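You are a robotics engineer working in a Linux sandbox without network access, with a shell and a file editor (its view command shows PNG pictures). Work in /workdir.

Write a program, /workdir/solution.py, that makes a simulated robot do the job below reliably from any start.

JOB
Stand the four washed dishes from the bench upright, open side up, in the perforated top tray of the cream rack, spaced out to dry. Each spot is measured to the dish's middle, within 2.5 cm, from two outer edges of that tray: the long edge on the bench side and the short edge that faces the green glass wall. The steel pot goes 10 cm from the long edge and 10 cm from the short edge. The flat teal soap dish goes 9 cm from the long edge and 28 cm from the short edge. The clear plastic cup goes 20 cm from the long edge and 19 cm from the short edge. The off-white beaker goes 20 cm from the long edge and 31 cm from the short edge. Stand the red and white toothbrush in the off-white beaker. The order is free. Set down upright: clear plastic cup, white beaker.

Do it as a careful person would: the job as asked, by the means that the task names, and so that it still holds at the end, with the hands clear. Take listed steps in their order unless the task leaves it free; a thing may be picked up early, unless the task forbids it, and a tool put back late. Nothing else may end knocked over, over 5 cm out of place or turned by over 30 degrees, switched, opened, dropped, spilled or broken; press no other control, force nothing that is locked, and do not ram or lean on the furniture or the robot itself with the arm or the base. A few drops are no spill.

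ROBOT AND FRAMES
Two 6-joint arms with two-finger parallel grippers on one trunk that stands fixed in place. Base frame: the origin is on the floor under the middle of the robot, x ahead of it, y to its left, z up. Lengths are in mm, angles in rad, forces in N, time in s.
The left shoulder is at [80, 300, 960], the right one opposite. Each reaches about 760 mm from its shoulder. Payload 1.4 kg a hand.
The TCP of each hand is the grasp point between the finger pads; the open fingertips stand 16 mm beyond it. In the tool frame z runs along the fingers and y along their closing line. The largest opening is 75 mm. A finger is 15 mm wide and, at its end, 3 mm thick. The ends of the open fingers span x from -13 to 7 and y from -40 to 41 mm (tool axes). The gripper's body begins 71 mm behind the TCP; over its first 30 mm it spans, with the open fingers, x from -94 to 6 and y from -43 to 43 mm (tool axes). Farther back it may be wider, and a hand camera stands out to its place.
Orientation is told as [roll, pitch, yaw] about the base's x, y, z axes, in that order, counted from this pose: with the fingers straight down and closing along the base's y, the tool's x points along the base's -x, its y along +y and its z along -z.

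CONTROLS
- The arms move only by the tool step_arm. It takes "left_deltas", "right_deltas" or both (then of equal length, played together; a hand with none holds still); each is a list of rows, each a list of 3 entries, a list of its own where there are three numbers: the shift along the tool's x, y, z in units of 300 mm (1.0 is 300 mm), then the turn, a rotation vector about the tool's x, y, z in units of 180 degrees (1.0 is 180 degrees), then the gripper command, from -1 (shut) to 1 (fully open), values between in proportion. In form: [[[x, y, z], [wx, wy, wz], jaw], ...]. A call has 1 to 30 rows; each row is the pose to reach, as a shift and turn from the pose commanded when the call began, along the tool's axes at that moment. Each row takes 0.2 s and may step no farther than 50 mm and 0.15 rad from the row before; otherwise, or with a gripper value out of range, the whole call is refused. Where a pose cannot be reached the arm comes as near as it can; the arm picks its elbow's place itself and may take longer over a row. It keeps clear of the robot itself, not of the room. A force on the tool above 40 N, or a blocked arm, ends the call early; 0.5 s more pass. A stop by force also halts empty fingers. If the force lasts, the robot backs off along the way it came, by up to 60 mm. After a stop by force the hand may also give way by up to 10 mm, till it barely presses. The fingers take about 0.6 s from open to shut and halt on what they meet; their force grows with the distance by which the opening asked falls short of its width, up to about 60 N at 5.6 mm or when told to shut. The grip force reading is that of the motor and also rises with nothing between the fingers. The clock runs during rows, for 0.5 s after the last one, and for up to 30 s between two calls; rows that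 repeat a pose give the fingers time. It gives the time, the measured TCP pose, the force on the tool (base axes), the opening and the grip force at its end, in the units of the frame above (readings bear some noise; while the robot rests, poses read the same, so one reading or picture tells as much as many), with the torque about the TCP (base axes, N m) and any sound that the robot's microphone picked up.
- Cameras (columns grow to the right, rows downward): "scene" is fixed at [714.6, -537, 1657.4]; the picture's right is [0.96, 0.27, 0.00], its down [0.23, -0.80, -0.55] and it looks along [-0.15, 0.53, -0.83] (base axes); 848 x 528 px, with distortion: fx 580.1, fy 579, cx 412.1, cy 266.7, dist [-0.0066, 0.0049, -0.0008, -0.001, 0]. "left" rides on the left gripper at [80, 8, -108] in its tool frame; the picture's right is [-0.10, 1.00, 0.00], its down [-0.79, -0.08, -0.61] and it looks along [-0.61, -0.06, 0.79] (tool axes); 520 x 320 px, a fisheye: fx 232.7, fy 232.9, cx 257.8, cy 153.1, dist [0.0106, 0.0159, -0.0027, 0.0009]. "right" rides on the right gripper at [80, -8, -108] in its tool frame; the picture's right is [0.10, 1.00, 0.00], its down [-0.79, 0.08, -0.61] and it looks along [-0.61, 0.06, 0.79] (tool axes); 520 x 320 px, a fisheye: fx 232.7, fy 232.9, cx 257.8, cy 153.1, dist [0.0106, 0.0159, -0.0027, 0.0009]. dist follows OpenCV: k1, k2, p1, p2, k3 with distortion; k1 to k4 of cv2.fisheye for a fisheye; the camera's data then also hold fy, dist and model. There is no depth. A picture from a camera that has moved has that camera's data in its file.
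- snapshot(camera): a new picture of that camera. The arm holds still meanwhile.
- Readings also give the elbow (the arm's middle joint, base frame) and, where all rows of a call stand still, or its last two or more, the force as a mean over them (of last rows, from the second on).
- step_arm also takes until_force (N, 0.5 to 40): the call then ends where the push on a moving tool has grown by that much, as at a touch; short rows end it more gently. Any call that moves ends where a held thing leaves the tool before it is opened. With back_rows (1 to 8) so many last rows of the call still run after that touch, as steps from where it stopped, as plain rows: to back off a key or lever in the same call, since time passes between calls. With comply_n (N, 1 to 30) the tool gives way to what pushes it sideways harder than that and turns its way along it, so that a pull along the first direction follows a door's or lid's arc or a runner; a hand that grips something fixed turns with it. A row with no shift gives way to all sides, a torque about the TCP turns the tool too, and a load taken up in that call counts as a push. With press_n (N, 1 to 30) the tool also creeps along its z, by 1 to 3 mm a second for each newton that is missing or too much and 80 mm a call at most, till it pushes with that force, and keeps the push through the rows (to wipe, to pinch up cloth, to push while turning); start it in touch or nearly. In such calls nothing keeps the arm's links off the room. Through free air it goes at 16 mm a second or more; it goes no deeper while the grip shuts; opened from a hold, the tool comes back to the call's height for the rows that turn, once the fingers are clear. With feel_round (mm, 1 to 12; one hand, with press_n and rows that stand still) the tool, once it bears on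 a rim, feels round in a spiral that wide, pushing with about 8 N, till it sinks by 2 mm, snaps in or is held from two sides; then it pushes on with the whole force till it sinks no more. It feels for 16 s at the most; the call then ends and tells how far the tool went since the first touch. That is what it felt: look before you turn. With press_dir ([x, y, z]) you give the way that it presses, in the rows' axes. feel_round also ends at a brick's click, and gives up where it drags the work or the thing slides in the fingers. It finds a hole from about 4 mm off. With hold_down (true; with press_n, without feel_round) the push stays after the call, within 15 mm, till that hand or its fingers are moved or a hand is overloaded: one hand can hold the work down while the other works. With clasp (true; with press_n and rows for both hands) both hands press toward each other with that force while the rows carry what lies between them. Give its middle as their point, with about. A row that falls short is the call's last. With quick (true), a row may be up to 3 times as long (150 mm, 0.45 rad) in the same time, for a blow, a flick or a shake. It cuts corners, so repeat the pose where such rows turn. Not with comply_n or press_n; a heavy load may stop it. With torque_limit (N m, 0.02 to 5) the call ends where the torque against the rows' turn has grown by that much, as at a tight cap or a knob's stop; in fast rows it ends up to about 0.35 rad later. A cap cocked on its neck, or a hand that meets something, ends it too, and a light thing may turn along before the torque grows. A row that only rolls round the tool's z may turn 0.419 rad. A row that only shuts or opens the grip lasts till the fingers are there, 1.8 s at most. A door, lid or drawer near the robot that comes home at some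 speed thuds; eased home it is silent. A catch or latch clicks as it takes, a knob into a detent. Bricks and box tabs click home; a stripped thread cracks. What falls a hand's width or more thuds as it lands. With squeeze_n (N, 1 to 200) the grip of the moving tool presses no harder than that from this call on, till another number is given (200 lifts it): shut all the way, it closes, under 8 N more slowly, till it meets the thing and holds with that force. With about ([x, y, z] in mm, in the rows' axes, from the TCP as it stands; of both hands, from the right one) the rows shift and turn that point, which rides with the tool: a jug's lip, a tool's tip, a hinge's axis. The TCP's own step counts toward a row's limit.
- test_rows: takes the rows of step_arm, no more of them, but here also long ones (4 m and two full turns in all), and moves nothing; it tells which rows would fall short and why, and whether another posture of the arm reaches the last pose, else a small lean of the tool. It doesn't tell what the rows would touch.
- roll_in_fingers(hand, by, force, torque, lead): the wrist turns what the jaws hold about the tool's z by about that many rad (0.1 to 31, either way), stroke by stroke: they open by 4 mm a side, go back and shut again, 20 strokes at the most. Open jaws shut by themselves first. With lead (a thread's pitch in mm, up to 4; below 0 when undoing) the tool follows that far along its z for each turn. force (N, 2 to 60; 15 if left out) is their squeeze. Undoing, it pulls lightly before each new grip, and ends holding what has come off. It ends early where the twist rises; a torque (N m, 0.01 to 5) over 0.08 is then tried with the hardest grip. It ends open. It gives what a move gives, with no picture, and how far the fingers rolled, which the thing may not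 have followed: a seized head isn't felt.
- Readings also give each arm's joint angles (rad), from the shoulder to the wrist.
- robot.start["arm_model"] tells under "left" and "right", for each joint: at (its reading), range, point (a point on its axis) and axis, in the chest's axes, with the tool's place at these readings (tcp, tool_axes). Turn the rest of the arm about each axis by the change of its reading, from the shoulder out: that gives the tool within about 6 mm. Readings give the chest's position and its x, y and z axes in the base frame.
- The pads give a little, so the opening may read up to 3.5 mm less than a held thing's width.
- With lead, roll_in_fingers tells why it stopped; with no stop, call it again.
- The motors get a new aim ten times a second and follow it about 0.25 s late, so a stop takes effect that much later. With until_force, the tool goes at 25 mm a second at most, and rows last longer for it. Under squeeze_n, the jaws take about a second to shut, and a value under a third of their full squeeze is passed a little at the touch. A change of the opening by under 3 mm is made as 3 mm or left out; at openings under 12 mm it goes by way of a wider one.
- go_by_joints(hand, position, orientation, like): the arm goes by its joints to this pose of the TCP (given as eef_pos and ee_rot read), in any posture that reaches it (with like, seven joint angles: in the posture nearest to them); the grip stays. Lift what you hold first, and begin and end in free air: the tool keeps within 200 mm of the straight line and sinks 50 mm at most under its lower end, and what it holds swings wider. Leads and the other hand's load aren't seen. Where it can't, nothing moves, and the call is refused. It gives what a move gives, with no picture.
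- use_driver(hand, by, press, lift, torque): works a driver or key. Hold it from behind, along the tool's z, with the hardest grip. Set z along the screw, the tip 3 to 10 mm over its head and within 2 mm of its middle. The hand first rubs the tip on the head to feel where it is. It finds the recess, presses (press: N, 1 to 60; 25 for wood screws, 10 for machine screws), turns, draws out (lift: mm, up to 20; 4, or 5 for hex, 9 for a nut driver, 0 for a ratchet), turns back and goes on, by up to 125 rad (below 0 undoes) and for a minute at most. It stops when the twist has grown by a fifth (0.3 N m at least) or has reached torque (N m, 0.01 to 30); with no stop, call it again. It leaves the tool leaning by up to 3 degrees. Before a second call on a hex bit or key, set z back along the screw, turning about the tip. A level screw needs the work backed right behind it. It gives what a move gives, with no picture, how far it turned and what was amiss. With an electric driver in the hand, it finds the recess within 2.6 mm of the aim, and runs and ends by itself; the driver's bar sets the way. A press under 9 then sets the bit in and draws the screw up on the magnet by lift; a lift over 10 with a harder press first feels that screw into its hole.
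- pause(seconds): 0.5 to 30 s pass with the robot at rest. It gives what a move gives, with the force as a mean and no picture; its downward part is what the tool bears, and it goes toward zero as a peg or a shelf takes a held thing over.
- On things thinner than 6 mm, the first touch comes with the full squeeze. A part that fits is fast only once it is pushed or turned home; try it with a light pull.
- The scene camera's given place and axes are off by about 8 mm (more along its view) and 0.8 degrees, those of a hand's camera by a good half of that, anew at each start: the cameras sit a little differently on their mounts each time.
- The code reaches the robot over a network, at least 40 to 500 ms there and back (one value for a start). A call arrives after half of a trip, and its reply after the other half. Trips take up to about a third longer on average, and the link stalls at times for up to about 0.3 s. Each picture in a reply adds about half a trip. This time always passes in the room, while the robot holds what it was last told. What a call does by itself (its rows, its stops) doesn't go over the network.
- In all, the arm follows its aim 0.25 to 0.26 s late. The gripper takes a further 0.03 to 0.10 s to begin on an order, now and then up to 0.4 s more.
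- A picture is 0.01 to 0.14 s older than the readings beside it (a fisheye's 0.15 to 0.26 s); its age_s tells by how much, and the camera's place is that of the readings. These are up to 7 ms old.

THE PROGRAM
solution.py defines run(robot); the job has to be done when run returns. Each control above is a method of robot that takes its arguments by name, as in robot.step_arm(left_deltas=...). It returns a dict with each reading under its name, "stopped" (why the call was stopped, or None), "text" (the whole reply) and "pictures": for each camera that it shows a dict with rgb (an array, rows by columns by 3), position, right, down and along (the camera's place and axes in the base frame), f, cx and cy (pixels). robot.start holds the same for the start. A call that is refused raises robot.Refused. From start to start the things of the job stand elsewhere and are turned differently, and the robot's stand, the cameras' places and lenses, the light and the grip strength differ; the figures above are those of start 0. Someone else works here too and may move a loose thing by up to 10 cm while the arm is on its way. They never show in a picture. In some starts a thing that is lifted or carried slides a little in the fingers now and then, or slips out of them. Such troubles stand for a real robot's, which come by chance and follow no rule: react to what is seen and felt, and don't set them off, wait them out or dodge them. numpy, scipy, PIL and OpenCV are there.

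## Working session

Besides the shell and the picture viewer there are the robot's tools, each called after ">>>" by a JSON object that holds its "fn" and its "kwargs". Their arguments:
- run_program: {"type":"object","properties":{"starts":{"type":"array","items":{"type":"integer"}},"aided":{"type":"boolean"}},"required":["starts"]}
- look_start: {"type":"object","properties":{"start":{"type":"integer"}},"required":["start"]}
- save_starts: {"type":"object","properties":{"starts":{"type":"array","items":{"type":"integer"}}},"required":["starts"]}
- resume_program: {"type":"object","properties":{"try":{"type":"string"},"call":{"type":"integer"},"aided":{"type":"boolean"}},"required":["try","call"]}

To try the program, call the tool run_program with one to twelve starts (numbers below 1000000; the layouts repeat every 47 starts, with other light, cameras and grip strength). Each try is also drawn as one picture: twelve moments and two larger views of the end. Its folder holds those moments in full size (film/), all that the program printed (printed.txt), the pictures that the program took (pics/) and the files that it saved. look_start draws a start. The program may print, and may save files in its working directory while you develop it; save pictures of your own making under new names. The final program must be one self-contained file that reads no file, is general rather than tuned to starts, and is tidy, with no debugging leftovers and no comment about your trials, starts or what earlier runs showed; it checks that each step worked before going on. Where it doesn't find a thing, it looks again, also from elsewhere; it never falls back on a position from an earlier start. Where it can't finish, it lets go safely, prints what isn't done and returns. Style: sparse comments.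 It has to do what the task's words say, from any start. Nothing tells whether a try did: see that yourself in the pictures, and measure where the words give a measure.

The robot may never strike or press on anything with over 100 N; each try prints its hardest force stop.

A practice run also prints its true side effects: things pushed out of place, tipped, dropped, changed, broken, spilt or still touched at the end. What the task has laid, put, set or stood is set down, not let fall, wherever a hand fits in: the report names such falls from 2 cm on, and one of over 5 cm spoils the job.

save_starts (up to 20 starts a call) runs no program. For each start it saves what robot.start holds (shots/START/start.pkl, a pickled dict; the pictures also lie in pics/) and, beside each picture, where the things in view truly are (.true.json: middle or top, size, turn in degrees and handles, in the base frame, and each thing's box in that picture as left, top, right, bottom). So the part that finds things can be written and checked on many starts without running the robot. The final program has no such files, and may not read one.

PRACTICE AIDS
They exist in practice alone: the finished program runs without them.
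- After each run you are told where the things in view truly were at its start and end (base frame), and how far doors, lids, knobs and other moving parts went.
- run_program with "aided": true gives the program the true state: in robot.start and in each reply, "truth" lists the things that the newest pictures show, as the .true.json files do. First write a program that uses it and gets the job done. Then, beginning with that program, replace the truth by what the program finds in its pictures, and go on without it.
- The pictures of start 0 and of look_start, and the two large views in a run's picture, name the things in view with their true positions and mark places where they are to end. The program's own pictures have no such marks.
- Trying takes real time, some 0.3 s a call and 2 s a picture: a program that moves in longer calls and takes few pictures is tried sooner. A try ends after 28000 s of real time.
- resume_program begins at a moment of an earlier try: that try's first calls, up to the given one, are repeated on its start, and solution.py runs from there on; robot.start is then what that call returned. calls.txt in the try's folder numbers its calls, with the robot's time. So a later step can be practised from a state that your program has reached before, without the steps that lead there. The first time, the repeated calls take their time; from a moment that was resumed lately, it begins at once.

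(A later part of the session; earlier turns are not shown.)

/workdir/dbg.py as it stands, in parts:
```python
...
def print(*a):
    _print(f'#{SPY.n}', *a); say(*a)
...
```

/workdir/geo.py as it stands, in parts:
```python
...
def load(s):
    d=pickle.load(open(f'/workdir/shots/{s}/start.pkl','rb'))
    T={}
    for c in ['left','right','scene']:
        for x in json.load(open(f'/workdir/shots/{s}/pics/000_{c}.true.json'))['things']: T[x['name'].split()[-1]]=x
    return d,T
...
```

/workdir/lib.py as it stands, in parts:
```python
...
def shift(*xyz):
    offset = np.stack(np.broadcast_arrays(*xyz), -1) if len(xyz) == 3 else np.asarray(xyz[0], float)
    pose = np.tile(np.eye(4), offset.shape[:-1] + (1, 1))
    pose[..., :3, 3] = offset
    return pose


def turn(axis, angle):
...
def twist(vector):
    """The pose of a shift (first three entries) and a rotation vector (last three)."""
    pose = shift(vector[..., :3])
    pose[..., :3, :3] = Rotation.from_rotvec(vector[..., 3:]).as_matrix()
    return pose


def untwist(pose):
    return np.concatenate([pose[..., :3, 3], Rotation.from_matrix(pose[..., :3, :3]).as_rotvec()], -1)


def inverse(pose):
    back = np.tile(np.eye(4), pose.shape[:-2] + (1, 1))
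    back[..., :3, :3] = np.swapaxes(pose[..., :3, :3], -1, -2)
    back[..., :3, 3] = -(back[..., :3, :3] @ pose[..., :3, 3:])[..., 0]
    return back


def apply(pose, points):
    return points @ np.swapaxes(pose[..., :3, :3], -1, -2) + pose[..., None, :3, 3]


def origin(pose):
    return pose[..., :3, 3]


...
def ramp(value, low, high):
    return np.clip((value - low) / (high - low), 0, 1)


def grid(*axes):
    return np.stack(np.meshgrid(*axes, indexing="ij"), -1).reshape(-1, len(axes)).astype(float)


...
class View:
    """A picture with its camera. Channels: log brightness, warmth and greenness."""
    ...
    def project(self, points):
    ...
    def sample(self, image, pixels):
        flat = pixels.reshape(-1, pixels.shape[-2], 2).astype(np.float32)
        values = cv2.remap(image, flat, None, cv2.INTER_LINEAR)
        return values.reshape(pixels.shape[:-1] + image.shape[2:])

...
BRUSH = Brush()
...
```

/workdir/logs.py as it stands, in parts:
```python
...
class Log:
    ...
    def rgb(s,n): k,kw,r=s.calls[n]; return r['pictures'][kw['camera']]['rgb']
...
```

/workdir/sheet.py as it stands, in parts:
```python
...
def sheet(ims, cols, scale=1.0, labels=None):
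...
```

View /workdir/v/a.png

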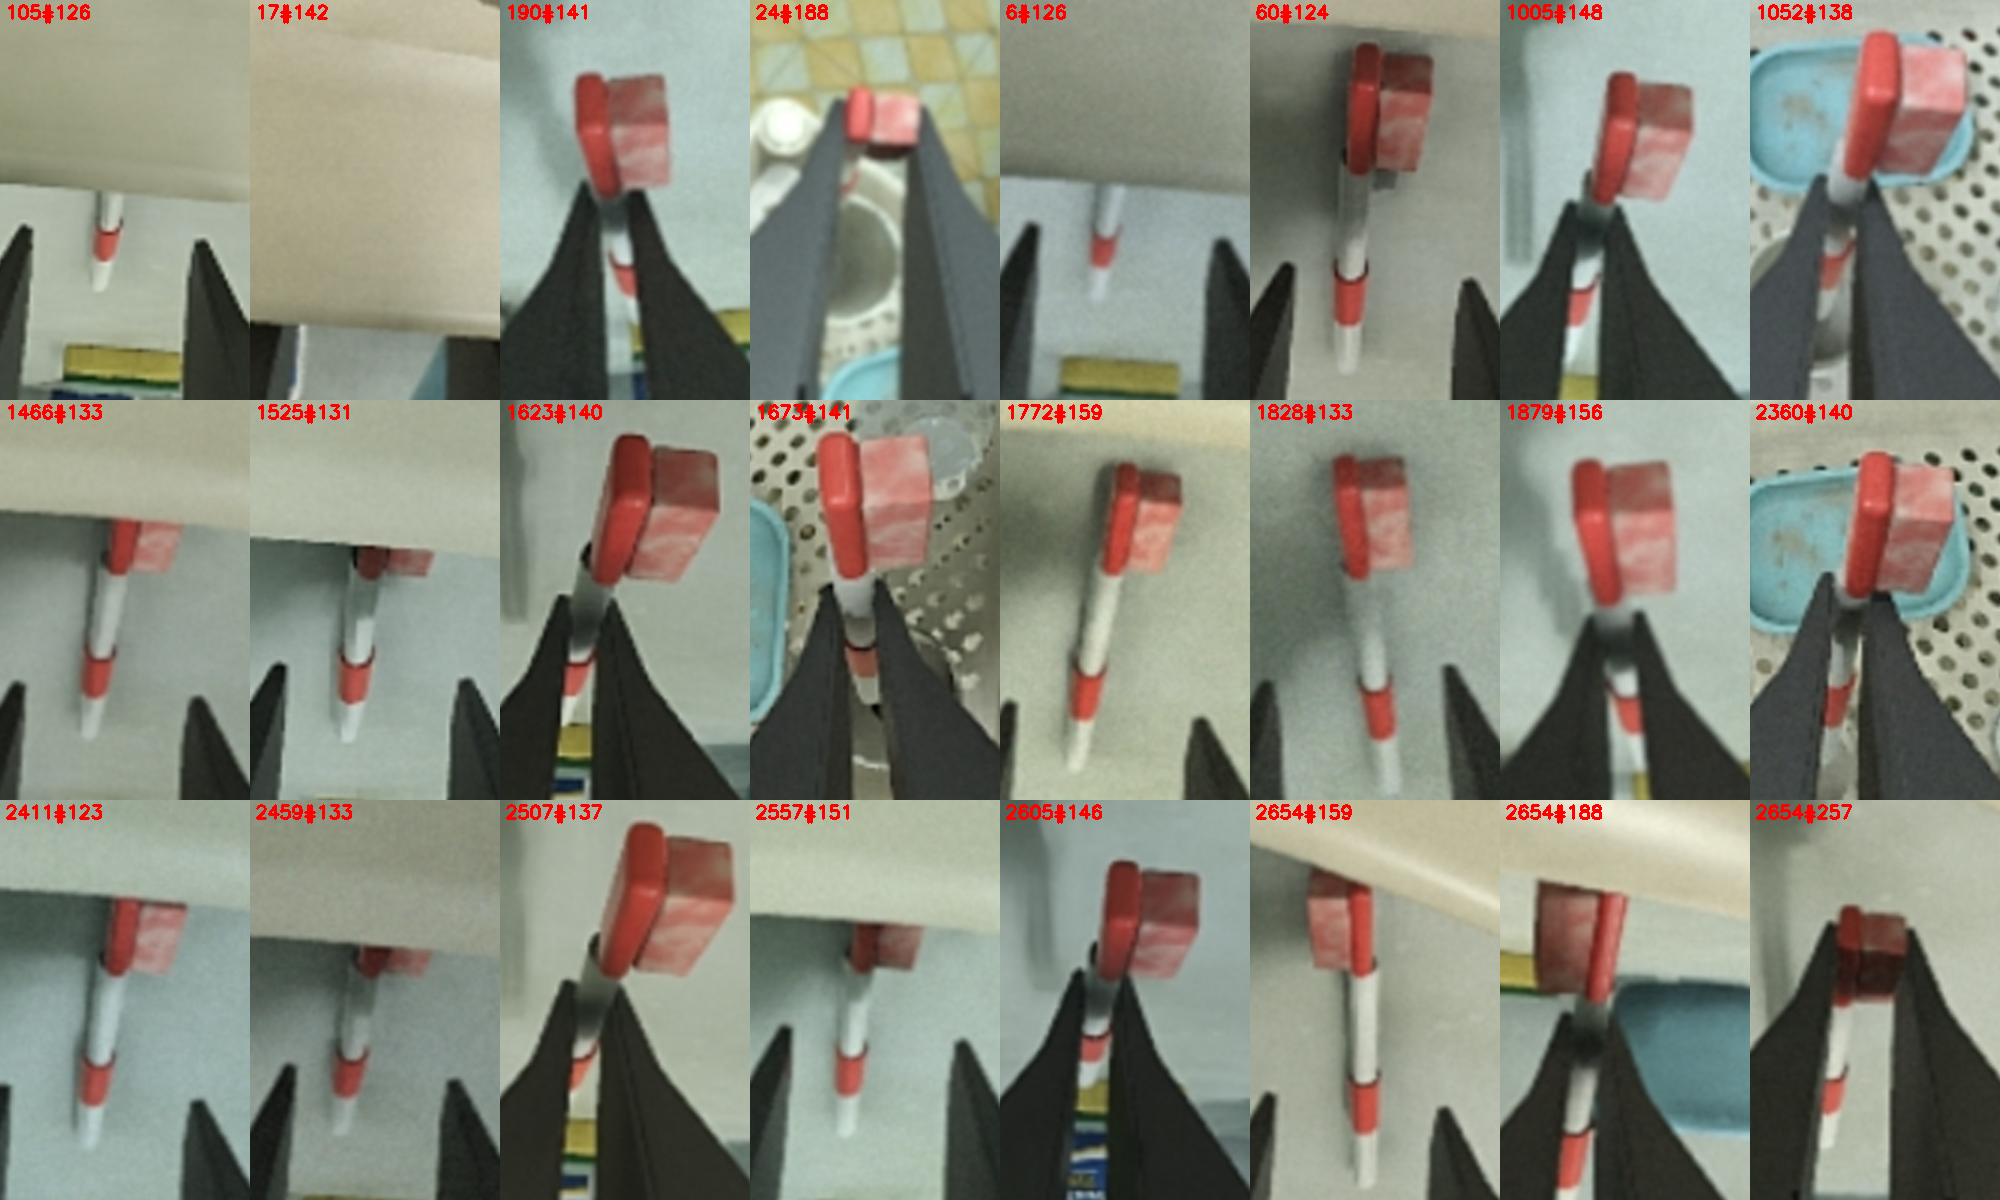

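```bash
cd /workdir && cat > t_b2.py <<'E'
from logs import *
I=pickle.load(open('brushviews.pkl','rb'))
AX=BRUSH.axis_z
def parts(d=None):
    d={**dict(x0=-87.5,x1=-57.5,t=2.25,w=5.5,c=1.0,b0=-85,b1=-60,by=12,bw=4.75,r=5,a0=-3,a1=32),**(d or {})}
    c=d['c']
    slab=np.vstack([grid([d['x0'],d['x1']],[-d['t']+c,d['t']],[-d['w']+c,d['w']-c]),grid([d['x0']+c,d['x1']-c],[-d['t']+c,d['t']],[-d['w'],d['w']]),grid([d['x0']+c,d['x1']-c],[-d['t']],[-d['w']+c,d['w']-c])])
    br=grid([d['b0'],d['b1']],[d['by']],[-d['bw'],d['bw']])
    a=np.arange(12)*np.pi/6
    band=np.array([(x,d['r']*np.cos(t),d['r']*np.sin(t)) for x in (d['a0'],d['a1']) for t in a])
    return [np.vstack([slab,br])+[0,0,AX],band+[0,0,AX]]
PARTS=parts()
def redness(v):
    s=cv2.GaussianBlur(v.channels,(0,0),0.7); s=s-np.median(s,(0,1))*np.float32([1,1,1])
    m=np.minimum(-s[...,2],s[...,1])
    return ramp(m/np.maximum(cv2.dilate(m,np.ones((5,5),np.uint8)),0.16),0.25,0.65).astype(np.float32)
def prep(v):
    v.red=red=redness(v)
    w=np.dstack([red-(1-red)*np.where(v.clear,1,HID),np.maximum(red,v.clear)]).astype(np.float32)
    v.sums=np.cumsum(w,1)-w/2
    return v
HID=0.0
def region(v,trials,P=None):
    out=[]
    for pts in P or PARTS:
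        px=v.project(apply(trials[0],pts)).astype(np.float32)
        hull=pts[cv2.convexHull(px,returnPoints=False)[:,0]]
        ring=(hull[:,None]+(np.roll(hull,-1,0)-hull)[:,None]*np.arange(4)[:,None]/4).reshape(-1,3)
        p=v.project(apply(trials,ring)); nx=np.roll(p,-1,1); dv=(nx-p)[...,1]; mid=(p+nx)/2
        area=(mid[...,0]*dv).sum(1)
        mid=np.clip(mid,0,np.array(v.clear.shape[::-1])-1)
        s=(v.sample(v.sums,mid)*dv[...,None]).sum(1)
        out.append((s[:,0],s[:,1],area))
    return out
def views(it):
    h=View(it['hand']); h.pose=it['hpose']; h.clear=it['hclear']
    s=View(it['scene']); s.pose=it['spose']; s.clear=it['sclear']
    return prep(h),prep(s)
def rfit(vs,pose,spread,pivot,wts=(1,1),firm=0.25,P=None,n=500,power=.5):
    spread=np.asarray(spread,float); free=np.flatnonzero(spread); inner=inverse(pivot)@pose
    def poses(s):
        c=np.zeros((len(s),6)); c[:,free]=s*spread[free]; return pivot@twist(c)@inner
    rnd=np.random.default_rng(0); S=np.vstack([np.zeros(len(free)),rnd.normal(size=(n*len(free),len(free)))])
    for step in range(5+2*len(free)):
        T=poses(S); m=-firm*(S**2).sum(1)
        for v,w in zip(vs,wts):
            if w:
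                for a,s,ar in region(v,T,P): m=m+w*a/abs(ar[0])**power/4
        E=S[np.argsort(-m)[:10*len(free)]]
        a,b,c=E[(rnd.random((3,70*len(free)))**2*len(E)).astype(int)]
        S=np.vstack([E,a+.5*(b-c)*rnd.random((len(a),1))+.2*.7**step*rnd.normal(size=a.shape)])
    f=poses(S[:1])
    return f[0],m.max(),[[(round(float(a[0]/ar[0]),2),round(float(s[0]/ar[0]),2)) for a,s,ar in region(v,f,P)] for v in vs]
def draw(v,rgb,p,half=(60,80),sc=3,P=None,at=-45):
    im=cv2.resize(rgb[...,::-1],None,fx=sc,fy=sc,interpolation=cv2.INTER_CUBIC)
    for pts in P or PARTS:
        px=(v.project(apply(p,pts))+.5)*sc-.5
        cv2.polylines(im,[cv2.convexHull(px.round().astype(np.int32))],True,(0,255,0),1)
    u=(v.project(apply(p,np.array([[87.5,0,AX]])))[0]+.5)*sc-.5; cv2.circle(im,tuple(u.round().astype(int).tolist()),3,(255,0,0),1)
    c=v.project(apply(p,np.array([[at,0,AX]])))[0]
    return cv2.getRectSubPix(im,(2*half[0]*sc,2*half[1]*sc),tuple((c*sc).tolist()))
def flip(p): return p@shift(0,0,AX)@turn(X,np.pi)@shift(0,0,-AX)
def err(it,p):
    e=apply(p,np.array([[0,3.5,AX]]))[0]-it['centre']
    t=it['truth']['tilt']; mine=np.degrees(np.arccos(-p[2,0]))
    return e,mine-t
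if __name__=='__main__':
    ims=[];lab=[]
    for it in I[2::7][:18]:
        h,s=views(it)
        im=cv2.resize((h.red*255).astype(np.uint8),None,fx=.5,fy=.5); im2=cv2.resize((s.red*255).astype(np.uint8),(260,160))
        ims+= [cv2.resize(it['hand']['rgb'][...,::-1],None,fx=.5,fy=.5),cv2.cvtColor(im,8),cv2.cvtColor(im2,8)]; lab+=[it['run'][9:],'','']
    cv2.imwrite('v/a.png',sheet(ims,6,labels=lab))
E
python3 t_b2.py
```

```text
(no output)
```

View /workdir/v/a.png

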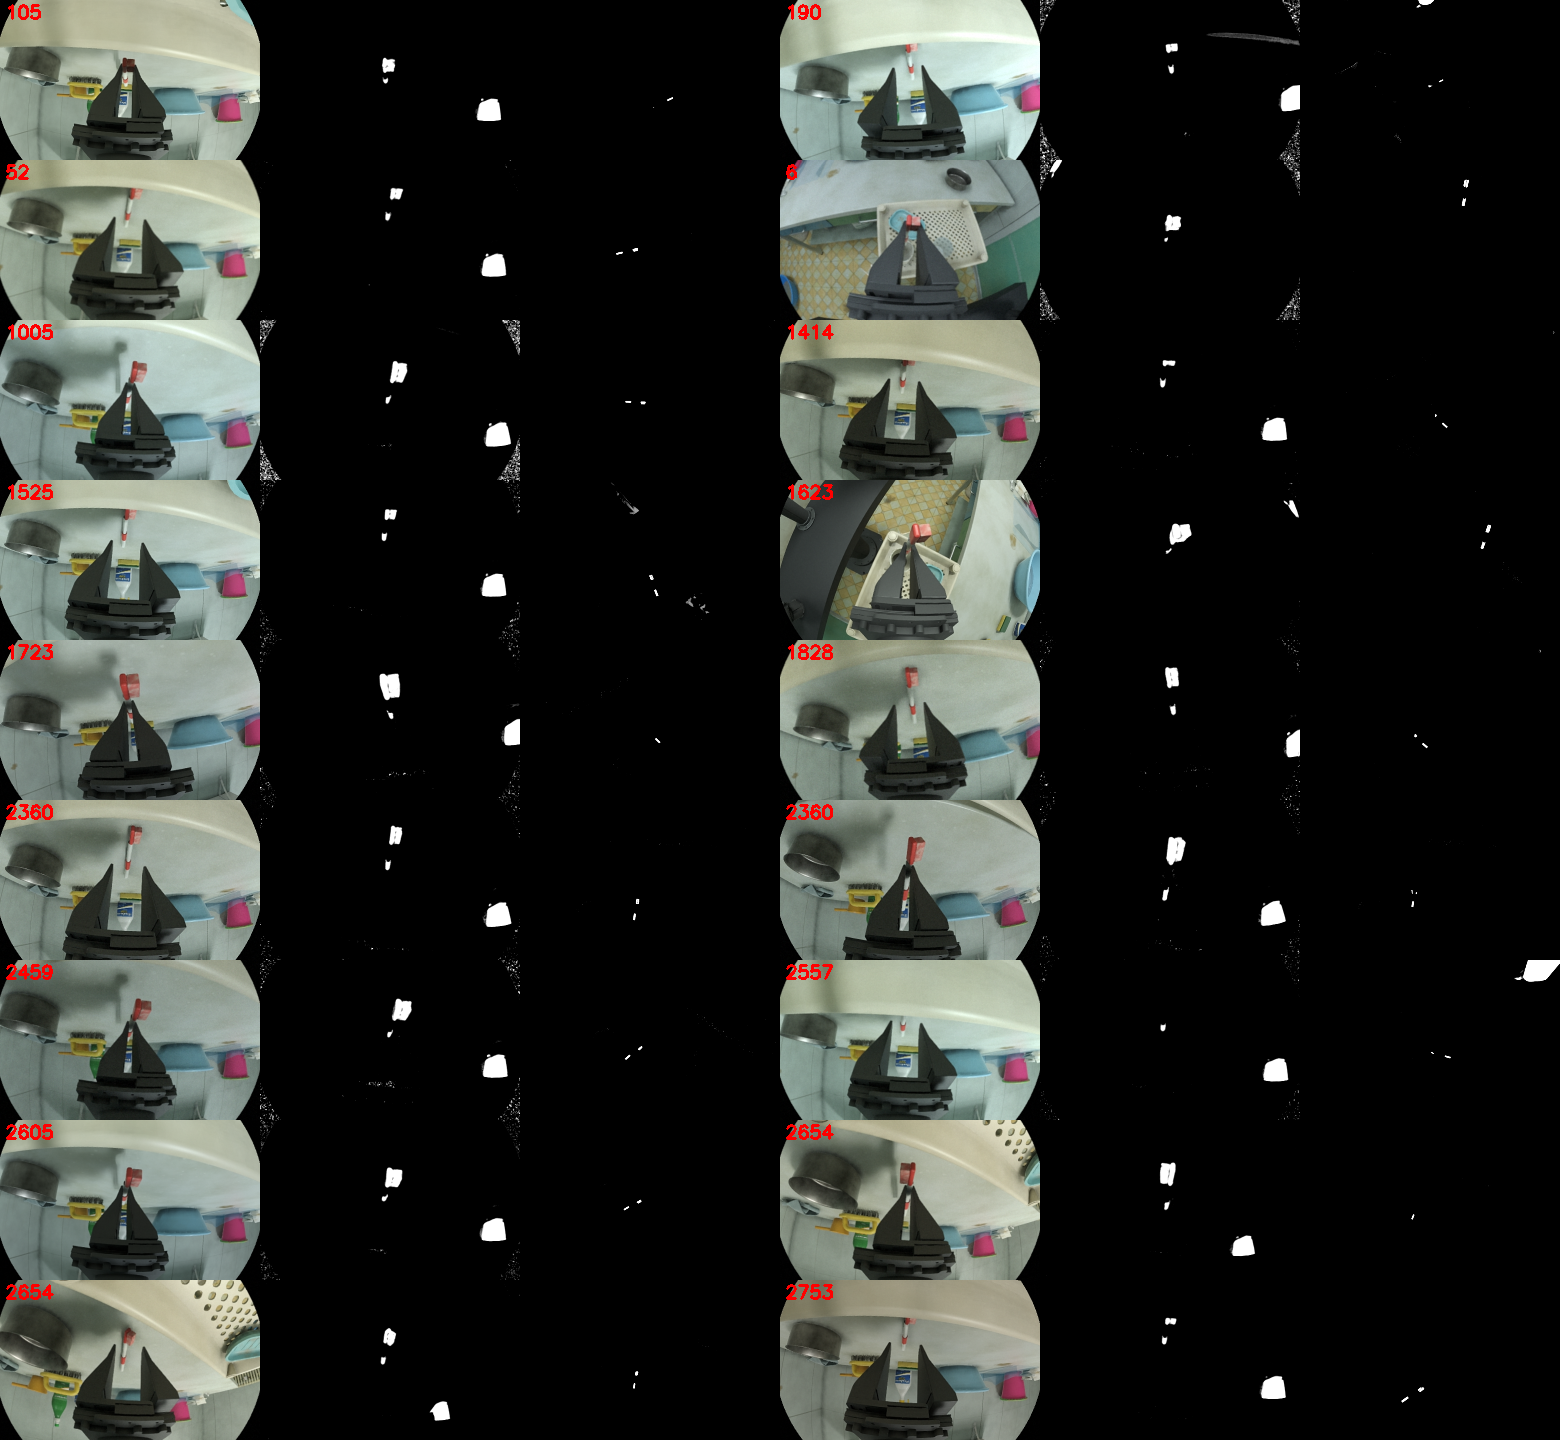

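```bash
cd /workdir && cat > t_b3.py <<'E'
from t_b2 import *
import t_b2,sys
np.set_printoptions(precision=1,suppress=True,linewidth=200)
def held_items():
    nominal=None
    for it in I:
        if not it['held']: nominal=None; continue
        if nominal is None: nominal=inverse(it['tool'])@it['guess']
        yield it,nominal
def centred(nom,it):
    """nominal with the pads' centre on the brush: on the head it sits 5 mm aside"""
    return nom@shift(0,-4.9*(it['gap']>11.5),0)
def infit(it,nom,vs,wts,P=None,spread=(7,1.0,4,0.1,0.15,0.012)):
    best=None
    for n in (nom,flip(nom)):
        p=it['tool']@centred(n,it)
        g=origin(inverse(p)@it['tool']@shift(0,0,12))
        r=rfit(vs,p,spread,p@shift(g[0],0,AX),wts,P=P)
        if best is None or r[1]>best[1]: best=r+(p,)
    return best
if __name__=='__main__':
    ims=[];lab=[];E=[]
    for it,nom in held_items():
        vs=views(it); row=[]
        old=max(it['found'],key=lambda f:f[3])[0]
        for wts in ((1,0),(1,1)):
            p,m,q,p0=infit(it,nom,vs,wts); e,t=err(it,p); row+=[*e,t]
        eo,to=err(it,old); E.append(row+[*eo,to])
        print(it['run'][9:],it['n'],f"gap {it['gap']:.0f}",np.array(row[:4]),np.array(row[4:]),'old',eo,round(to),q,'mv',untwist(inverse(p0)@p)*[1,1,1,57,57,57])
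        ims.append(np.hstack([draw(vs[0],it['hand']['rgb'],p,(45,75),2),draw(vs[1],it['scene']['rgb'],p,(45,75),2,at=0)])); lab.append(f"{it['run'][9:]}#{it['n']}")
    E=np.array(E); print('mean',E.mean(0),'\nrms',np.sqrt((E**2).mean(0)),'\nmax',abs(E).max(0))
    cv2.imwrite('v/a.png',sheet(ims[:25],5,labels=lab[:25])); cv2.imwrite('v/b.png',sheet(ims[-25:],5,labels=lab[-25:]))
E
time python3 t_b3.py
```

```text
105 140 gap 14 [ -2.1   0.2 -16.8 -13. ] [  1.5   2.  -16.8 -12.5] old [ 2.8  3.  -0.6] -3 [[(0.87, 0.97), (0.74, 1.0)], [(0.01, 0.0), (0.35, 0.91)]] mv [ -1.3  -0.9  16.6   4.1 -12.5  -0.6]
105 144 gap 14 [-7.1 18.1  7.7 12.5] [-7.2 18.2  6.2 12.3] old [-0.3  6.1  3.3] -1 [[(0.8, 0.96), (0.89, 1.0)], [(0.73, 0.7), (0.07, -0.07)]] mv [ -4.6  -0.1  17.5   1.2 -13.7  -0.2]
17 153 gap 13 [ -5.3   1.9 -10.1  -9.7] [ -2.1   1.2 -11.5 -10.4] old [-1.3  3.2 -6.9] -3 [[(0.38, 0.78), (0.82, 1.0)], [(0.15, 0.08), (0.54, 1.0)]] mv [  0.9   0.7  11.6  -1.8 -11.2   0.4]
17 157 gap 13 [ 6.4 -4.8  7.7  4.2] [16.3 -5.3  5.3  9.1] old [10.1 -7.   6.6] 1 [[(0.94, 0.96), (0.96, 1.0)], [(1.05, 0.76), (-0.14, 1.0)]] mv [ -0.3   0.7  19.3  -2.9 -13.7   0.5]
190 141 gap 6 [ 2.9 -0.5 -0.5  1.2] [ 1.6 -0.2  0.9  1.8] old [ 1.7 -0.6 -0. ] 1 [[(0.84, 0.97), (0.27, 0.49)], [(0.52, 0.63), (0.74, 0.89)]] mv [-2.3  0.1  0.9 -0.4 -1.7  0.3]
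190 145 gap 6 [-1.7  2.3 -5.   3. ] [-1.   0.6 -0.3  0. ] old [-0.9  1.2 -6.2] 0 [[(0.78, 0.97), (0.13, 0.45)], [(0.96, 0.81), (0.05, 0.96)]] mv [-5.8 -0.4  0.3 -2.4  0.4  0.1]
24 184 gap 13 [-15.3  -1.9 -10.5  -9.1] [-3.  -1.6 -0.4  0.5] old [ 4.5  7.6 15.3] 4 [[(0.66, 0.88), (0.1, 0.34)], [(0.61, 0.61), (0.76, 1.0)]] mv [ 7.1 -1.2  1.2 -2.1  0.3 -0.4]
24 188 gap 13 [-6.7 12.3 16.1  8.7] [0.4 0.8 1.7 0.3] old [ 2.2  1.9 -1.9] -1 [[(0.56, 0.92), (-0.08, 0.31)], [(0.74, 0.75), (0.9, 1.0)]] mv [ 8.5 -0.3 -0.2  0.6  0.5 -0.2]
52 152 gap 6 [ 1.7  1.5 -3.1  1.6] [-1.2  0.6  0.4  2.1] old [-0.2 -0.2 -0. ] 0 [[(0.66, 0.98), (0.28, 0.55)], [(0.61, 0.98), (0.8, 1.0)]] mv [-1.  -0.2  3.2  1.1 -1.2 -0.2]
52 156 gap 6 [1.2 0.3 0.5 0.1] [-0.9  0.7  2.1  0.1] old [-0.7  1.8 -1.1] 1 [[(0.74, 0.98), (0.24, 0.58)], [(0.82, 0.97), (0.86, 1.0)]] mv [ 0.3  0.1  0.3  1.7 -0.2 -0.2]
6 142 gap 13 [ -7.7   4.6 -16.1 -12.8] [-0.9  0.6  2.4  2.2] old [ -9.7  -2.4 -14.3] -8 [[(0.61, 0.89), (0.25, 0.28)], [(0.43, 0.41), (0.78, 1.0)]] mv [ 1.4 -0.8  3.1  0.2 -1.7 -0.3]
6 146 gap 13 [13.  -5.7 11.6 13.4] [ 0.  -0.7  2.2  1.3] old [-2.1 -1.  -3.3] 3 [[(0.8, 0.95), (0.17, 0.28)], [(0.92, 0.91), (0.85, 1.0)]] mv [ 2.  -0.2 -1.6 -0.8  1.2 -0.1]
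60 135 gap 6 [ 9.8 -0.7  2.   0.2] [ 5.1 -0.3  3.5 -0.2] old [-1.7 -0.3  0.8] -1 [[(0.67, 0.98), (0.32, 0.68)], [(0.65, 0.81), (0.44, 1.0)]] mv [ 1.8  0.9  1.3  1.4 -0.6  0.3]
60 139 gap 6 [-1.8  1.3  1.2  1.5] [0.2 1.2 0.7 0.3] old [-1.5  2.7 -2. ] 1 [[(0.81, 0.99), (0.34, 0.69)], [(0.83, 0.99), (0.8, 1.0)]] mv [ 7.8  0.1 -0.5  0.2 -1.4 -0.2]
1005 148 gap 6 [9.6 5.3 2.2 1.1] [2.1 4.7 6.4 0.1] old [0.6 4.6 5.4] 1 [[(0.54, 0.97), (0.32, 0.53)], [(0.84, 0.91), (0.78, 1.0)]] mv [-1.4 -0.1  3.8  2.6 -0.   0.1]
1005 152 gap 6 [-1.7  0.3  2.3  1.7] [-0.8  0.3 -0.4  1.5] old [-1.7  0.8 -2.7] 1 [[(0.79, 0.99), (0.31, 0.54)], [(0.76, 0.97), (0.64, 1.0)]] mv [ 8.6  0.2 -1.2 -2.4 -1.5 -0.1]
1052 134 gap 6 [ 2.1  1.1 -1.5  0.9] [-0.8  0.6 -0.3  0.4] old [-0.1  0.5  0.3] -1 [[(0.69, 0.98), (0.26, 0.58)], [(0.74, 0.97), (0.83, 1.0)]] mv [ 0.6  0.   1.3 -2.5 -0.7 -0.1]
1052 138 gap 6 [-0.2  1.2  1.5  1.1] [0.1 1.4 0.9 0.9] old [-1.   2.4 -2.4] 1 [[(0.78, 1.0), (0.23, 0.59)], [(0.88, 1.0), (0.84, 1.0)]] mv [ 3.2  0.2 -0.6 -3.5 -0.9 -0.3]
1414 144 gap 6 [ 2.2  1.7 -0.4  1.8] [ 0.4  1.1 -0.2  1.4] old [-0.7  2.2 -1.9] -3 [[(0.77, 1.0), (0.22, 0.66)], [(0.19, 0.18), (0.56, 0.98)]] mv [-4.5  0.7 -0.9  0.4 -0.  -0.6]
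1414 148 gap 6 [-1.2  0.4 -0.3  1.4] [-1.   0.5 -0.8  1.4] old [ 0.7 -0.8 -1.5] -1 [[(0.85, 1.0), (0.3, 0.71)], [(0.96, 0.92), (0.72, 1.0)]] mv [-2.   1.  -1.4  0.6 -0.5 -0.4]
1466 146 gap 6 [ 1.9  1.5 -2.1  1.5] [ 0.5  1.1 -0.8  1.9] old [0.5 0.9 0.3] 0 [[(0.76, 0.98), (0.26, 0.59)], [(0.63, 0.84), (0.77, 0.88)]] mv [ 0.   0.1  1.2 -2.5 -1.2 -0.3]
1466 150 gap 6 [-0.9  0.5 -1.   0.9] [-0.6  0.5 -1.9  0.8] old [-0.3  1.  -6.8] 1 [[(0.84, 0.98), (0.24, 0.59)], [(0.66, 0.97), (0.52, 0.84)]] mv [ 2.1  0.5 -1.1 -2.  -0.5 -0.2]
1525 142 gap 6 [ 3.7 -0.4  0.3  0.5] [ 1.1 -0.5  3.1  1.7] old [-10.2   3.7 -17.3] -17 [[(0.75, 0.97), (0.25, 0.69)], [(0.01, -0.01), (0.75, 1.0)]] mv [-2.7  0.6  1.9  1.  -1.4  0. ]
1525 146 gap 6 [ 0.7  1.3 -1.1  1.5] [ 2.8  0.5 -1.4  1. ] old [ 1.4  0.8 -0.4] 2 [[(0.87, 1.0), (0.06, 0.63)], [(0.91, 0.83), (1.05, 0.71)]] mv [ 1.   0.7 -3.7 -1.   1.2 -0. ]
1623 140 gap 6 [-0.2  1.6  5.   2.2] [-0.2  1.7  3.7  0.9] old [0.6 1.6 4.2] -1 [[(0.82, 1.0), (0.18, 0.6)], [(0.82, 0.95), (0.85, 1.0)]] mv [-3.9  0.9 -0.8  0.4 -0.4 -0.2]
1623 144 gap 6 [-0.5 -0.2 -5.7  0.4] [-0.8 -0.8 -1.5  0.2] old [-1.4 -1.2 -5.5] -1 [[(0.63, 0.98), (-0.01, 0.49)], [(0.94, 0.97), (0.83, 1.0)]] mv [-6.5  0.2 -3.  -0.7  6.6 -0.2]
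1673 137 gap 6 [ 2.1 -0.6  0.8  1.6] [ 1.9 -0.4  3.2  3.6] old [ 1.1 -0.5  5.3] 1 [[(0.83, 0.99), (0.25, 0.7)], [(0.0, -0.0), (0.78, 1.0)]] mv [-2.5  0.6  2.8 -0.7 -2.4 -0.1]
1673 141 gap 6 [ 0.8  3.5 -4.8  2.8] [ 1.1  0.7 -2.4 -0.2] old [ 0.1  3.2 -5.3] 0 [[(0.79, 0.98), (0.19, 0.66)], [(4.47, -2.95), (0.7, 0.99)]] mv [-4.  -0.2  0.6 -4.7  0.6 -0.1]
1723 156 gap 6 [ 1.5  1.3 -0.2  1.1] [ 1.5  1.1 -0.2  1.1] old [-1.3  1.5 -1.5] -4 [[(0.86, 1.0), (0.23, 0.59)], [(0.01, -0.01), (0.66, 1.02)]] mv [-0.8 -0.7  0.9 -0.6 -1.3  0. ]
1723 160 gap 6 [ 0.1  3.  -3.   3.3] [ 1.1 -0.7 -1.9 -0.1] old [ 0.1  1.9 -5.6] -1 [[(0.82, 1.0), (0.15, 0.57)], [(0.87, 0.86), (0.74, 0.94)]] mv [-2.  -0.7 -0.6 -0.4  0.4  0. ]
1772 172 gap 6 [ 2.5 -0.3 -1.5  0.5] [ 1.1 -0.5 -0.9 -0.1] old [ 1.1 -0.  -0.9] 0 [[(0.74, 1.0), (0.19, 0.49)], [(0.86, 0.96), (0.83, 1.0)]] mv [-1.7  0.2 -0.6 -1.8  0.5 -0.2]
1772 176 gap 6 [ 1.5 -0.7  1.1  0.5] [-0.3  0.2  0.1  1.1] old [-0.7  0.6 -3.6] 1 [[(0.73, 1.0), (0.21, 0.41)], [(0.69, 1.0), (0.59, 0.99)]] mv [ 0.2  0.2 -0.1  2.1 -0.6 -0.4]
1828 143 gap 6 [ 2.6  1.6 -0.9  2.1] [1.  0.1 0.  1.6] old [-0.8 -1.1  0.8] -2 [[(0.78, 1.0), (0.41, 0.66)], [(0.26, 0.26), (0.71, 0.98)]] mv [-0.5 -0.1  2.4 -1.7 -1.1 -0. ]
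1828 148 gap 6 [-0.4 -2.7  1.   3.1] [ 2.1 -1.4  0.6  0.6] old [ 5.4 -0.4  1. ] -4 [[(0.84, 1.0), (0.43, 0.66)], [(0.93, 0.85), (0.71, 1.0)]] mv [ 1.7 -0.9 -1.5 -1.5  0.4 -0.4]
1879 156 gap 6 [ 9.1 -1.9  8.1  3.2] [ 4.5 -2.1  5.7 -0.6] old [ 1.2 -1.5  4.7] 0 [[(0.75, 1.0), (0.26, 0.57)], [(0.41, 0.41), (0.55, 0.99)]] mv [-1.7  0.  -0.7 -1.2  0.9 -0.1]
1879 160 gap 6 [0.9 3.2 0.  0.3] [-0.   2.6  0.1  0.7] old [-0.8  1.1 -6. ] 0 [[(0.77, 1.0), (0.35, 0.61)], [(0.33, 0.96), (0.28, 0.89)]] mv [ 1.7 -0.1 -0.3 -3.4 -0.8  0.1]
2360 136 gap 6 [27.7 14.5  6.9  3. ] [23.4 13.3 11.5  3. ] old [14.8  9.6 13.1] 3 [[(0.6, 0.94), (0.29, 0.41)], [(0.02, -0.01), (-0.41, 1.0)]] mv [ 8.1 -0.8  8.   4.7 -3.3 -0.4]
2360 140 gap 6 [ 1.3 -5.9  4.2  1.1] [ 1.8 -6.   1.2  1.5] old [-6.4 -2.6 18.7] 6 [[(0.8, 0.98), (0.28, 0.56)], [(0.95, 0.94), (0.59, 1.0)]] mv [16.1  0.5  0.6 -0.1 -2.4 -0.2]
2360 146 gap 6 [-1.7 -5.4  5.9  1.3] [ 0.5 -6.   1.5  0.9] old [-11.1  -3.5  18.1] 6 [[(0.83, 0.99), (0.22, 0.6)], [(0.93, 0.91), (0.27, 1.0)]] mv [16.8  1.  -0.9 -0.2 -1.3  0.1]
2360 150 gap 6 [26.1 11.5  7.   0.2] [24.4 11.   7.6 -0.3] old [15.9  8.2 17.7] 3 [[(0.65, 0.96), (0.47, 0.57)], [(0.02, 0.0), (-0.51, 1.0)]] mv [  8.1  -0.5  14.9  -0.6 -14.3   0.2]
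2360 153 gap 6 [25.8 12.1  4.3  0.6] [21.4 10.9  9.9  3.8] old [15.8  7.9 17.1] 3 [[(0.61, 1.0), (0.43, 0.53)], [(0.01, -0.01), (-0.31, 1.0)]] mv [  5.   -0.6  16.   -0.1 -18.6  -0.1]
2360 156 gap 6 [24.4 12.6  4.7  1.2] [20.5 11.3 10.   4.4] old [13.7  8.1 15.7] 2 [[(0.62, 1.0), (0.42, 0.52)], [(0.14, 0.15), (-0.36, 1.0)]] mv [  5.6  -0.6  15.9   0.3 -18.5  -0. ]
2411 139 gap 6 [ 2.6  2.6 -0.7  1.4] [-0.   2.3  1.9  1.9] old [-0.2  1.7  1.6] -1 [[(0.75, 0.97), (0.32, 0.67)], [(0.65, 0.95), (0.82, 1.0)]] mv [-1.   0.3  2.   1.7 -1.3 -0. ]
2411 143 gap 6 [-1.8  4.1 -2.5  0.9] [-0.9  1.1 -0.2  1.2] old [ 0.6  0.1 -2.8] 0 [[(0.7, 0.97), (0.21, 0.64)], [(0.88, 1.01), (0.87, 1.0)]] mv [-0.7  0.4  1.5  2.6 -1.1  0. ]
2459 143 gap 6 [ 2.2  0.8 -2.2  0.5] [-0.6  0.3 -1.4  0.1] old [-0.3 -0.1  0.2] -2 [[(0.69, 1.0), (0.17, 0.54)], [(0.65, 0.62), (0.78, 1.0)]] mv [-4.4  0.2 -0.6 -1.3  0.6 -0.3]
2459 147 gap 6 [-0.4 -0.6 -2.3  0.7] [-0.7 -0.3 -0.3  0.5] old [-2.4  1.4 -3.6] 0 [[(0.74, 1.0), (0.18, 0.53)], [(0.89, 0.98), (0.76, 1.0)]] mv [-3.3  0.1 -0.9 -1.5  0.4 -0.3]
2507 137 gap 6 [ 0.3  0.4 -1.1  0.2] [-0.   0.1  0.8  1.3] old [ 0.6 -0.3  1. ] -2 [[(0.72, 0.98), (0.17, 0.42)], [(0.83, 0.86), (0.84, 1.0)]] mv [-2.4  0.5  1.7 -0.6 -0.9 -0.4]
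2507 141 gap 6 [1.6 1.6 1.6 0.4] [ 1.1  2.1  2.3 -0.3] old [ 0.2  2.3 -2.4] 0 [[(0.75, 0.98), (0.05, 0.33)], [(0.87, 0.99), (0.52, 0.99)]] mv [-2.4  0.5 -0.2  1.   0.6 -0.4]
2557 163 gap 6 [ 2.4  2.  -0.6  2.6] [ 0.5  1.8 -2.5  0.2] old [ 0.4  1.5 -2.5] -2 [[(0.8, 0.98), (0.27, 0.66)], [(0.4, 0.39), (0.71, 0.99)]] mv [-1.2  0.4 -0.3 -0.6 -0.4 -0.2]
2557 167 gap 6 [-0.7  0.4 -3.5  1. ] [-0.6  0.5 -4.5  1. ] old [-0.6 -1.2 -5. ] -1 [[(0.78, 0.98), (0.34, 0.67)], [(0.01, -0.01), (0.05, -0.05)]] mv [ 1.3  0.7  0.5  0.9 -2.2 -0.1]
2605 146 gap 6 [ 1.5  1.9 -2.3  0.5] [-0.6  1.4  0.4  1.3] old [-0.8  1.  -0.5] -2 [[(0.72, 0.97), (0.23, 0.64)], [(0.79, 0.79), (0.76, 1.0)]] mv [ 0.2  0.2  2.7  1.1 -1.2 -0.2]
2605 150 gap 6 [-1.4  2.5 -2.9 -0.3] [-0.5 -0.5 -0.5  0.2] old [-0.7 -1.  -4.7] -2 [[(0.71, 0.97), (0.19, 0.63)], [(1.0, 1.01), (0.85, 1.0)]] mv [ 1.   0.4  2.5  0.2 -1.3 -0.1]
2654 149 gap 14 [13.2 -9.1  6.1  0.8] [ -3.4 -12.1 -16.8 -22.3] old [ 6.8 -4.5 10.4] 4 [[(0.69, 0.97), (0.88, 1.0)], [(0.13, 0.08), (0.45, 1.0)]] mv [ -7.    0.8  21.9   0.1 -21.1   0.1]
2654 172 gap 6 [17.5 -6.9  8.7  2.4] [18.  -6.7  8.5  2.5] old [-12.3  -5.3 -16.5] -23 [[(0.73, 0.96), (0.36, 0.57)], [(0.02, -0.02), (-1.0, 1.0)]] mv [ 8.1  0.1 -2.4  0.6  2.   0.2]
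2654 176 gap 6 [0.2 0.5 2.6 0.1] [0.3 0.8 1.5 0. ] old [ 33.1 -11.2  13.4] -21 [[(0.83, 1.0), (0.31, 0.53)], [(0.97, 0.96), (0.47, 1.0)]] mv [ 7.5  0.2  0.1 -1.1  0.9  0.1]
2654 184 gap 6 [ 0.2 -0.   1.2  0.2] [ 0.1 -0.1  1.7  0.1] old [ 44.  -12.2  -1.1] -21 [[(0.86, 1.0), (0.4, 0.57)], [(0.98, 0.98), (0.55, 0.9)]] mv [ 5.5  0.1 -5.7  0.3  8.   0. ]
2654 188 gap 6 [ 2.6 -0.3  4.  -1.1] [ 1.9 -0.3  4.  -1.3] old [-12.6   4.  -34. ] -36 [[(0.46, 0.96), (0.51, 0.72)], [(0.07, 0.06), (0.07, 0.95)]] mv [ 8.3 -0.8 -7.  -2.2  6.7 -0.1]
2654 191 gap 6 [ 0.8 -0.3  3.8  1. ] [-0.5 -0.5  3.8  1.4] old [ -6.9   8.4 -36.3] -34 [[(0.76, 1.0), (0.42, 0.65)], [(0.08, 0.08), (0.16, 0.85)]] mv [ 5.8 -0.8 -6.9 -1.2 10.  -0.1]
2654 195 gap 6 [ 0.6  3.   2.9 -1.6] [-2.3  1.6  4.5 -0.3] old [-13.3   7.6 -33.8] -36 [[(0.54, 0.95), (0.49, 0.61)], [(0.08, 0.09), (0.36, 0.79)]] mv [ 5.9 -0.  -9.5  0.7  7.8  0.2]
2654 257 gap 13 [  4.  -12.8 -17.9 -21.7] [  1.5 -11.4 -17.2 -21.9] old [-5.4 -6.1 -7.9] -5 [[(0.81, 0.87), (0.93, 0.99)], [(0.1, -0.04), (0.25, 1.0)]] mv [ -5.2  -1.6  23.3   5.3 -21.7  -0.4]
2654 261 gap 13 [26.8 -4.  13.6  4.2] [0.1 0.2 4.7 0.4] old [-17.2 -14.   14.2] 8 [[(0.77, 0.94), (0.29, 0.48)], [(0.88, 0.88), (0.59, 1.0)]] mv [ 7.  -0.8  1.2 -3.8 -0.1 -0.3]
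2705 142 gap 14 [ -6.2  -1.1 -14.5 -11. ] [-2.4 -3.6 -5.9 -4.3] old [-0.6  1.6  0.9] -2 [[(0.85, 0.95), (-0.0, 0.07)], [(0.08, 0.09), (0.8, 1.0)]] mv [-1.4 -0.3 -6.7 -0.1  5.  -0.2]
2705 146 gap 14 [-12.6  13.8   1.9  -1.4] [-3.7 -1.1 -3.5 -1.4] old [-0.5  0.5 -3.6] -4 [[(0.69, 0.95), (0.24, 0.28)], [(0.98, 0.7), (0.86, 1.0)]] mv [ 1.8  0.7  1.2 -1.4 -1.2  0.2]
2753 151 gap 6 [1.1 1.9 0.4 1.4] [0.5 1.6 2.6 3.1] old [0.1 1.2 3.1] 0 [[(0.8, 0.98), (0.2, 0.67)], [(0.62, 0.61), (0.78, 1.0)]] mv [-0.9  0.1  2.1 -1.4 -2.6 -0.4]
2753 155 gap 6 [-2.8  0.6 -1.   2.5] [-0.9 -0.   0.5  0.8] old [-0.5  1.4 -3.3] -1 [[(0.83, 0.98), (0.22, 0.74)], [(0.93, 0.99), (0.36, 0.99)]] mv [-1.5  0.4 -0.6 -0.7 -0.1 -0.1]
2802 150 gap 6 [ 1.1  1.9 -2.3  1. ] [-0.6  1.5 -1.9  0.7] old [0.2 0.7 0. ] -1 [[(0.73, 0.98), (0.2, 0.6)], [(0.4, 0.4), (0.69, 1.0)]] mv [-1.8  0.3  0.6 -1.9 -0.4 -0. ]
2802 154 gap 6 [-0.6  0.6 -1.4  0.7] [ 0.3  0.5 -2.   0.1] old [-1.   0.5 -4.3] 0 [[(0.83, 0.99), (0.24, 0.65)], [(0.96, 0.87), (0.74, 0.95)]] mv [ 0.4  0.6 -1.   0.1  0.3 -0.1]
mean [ 2.7  1.4  0.1  0.4  1.9  0.6  0.4  0.1  0.7  0.6 -1.  -2.9] 
rms [ 8.8  5.4  6.2  5.   6.5  4.6  5.3  4.9  9.   4.4 10.6  9.4] 
max [27.7 18.1 17.9 21.7 24.4 18.2 17.2 22.3 44.  14.  36.3 36. ]
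real	0m35.091s
user	0m34.786s
sys	0m0.956s
```

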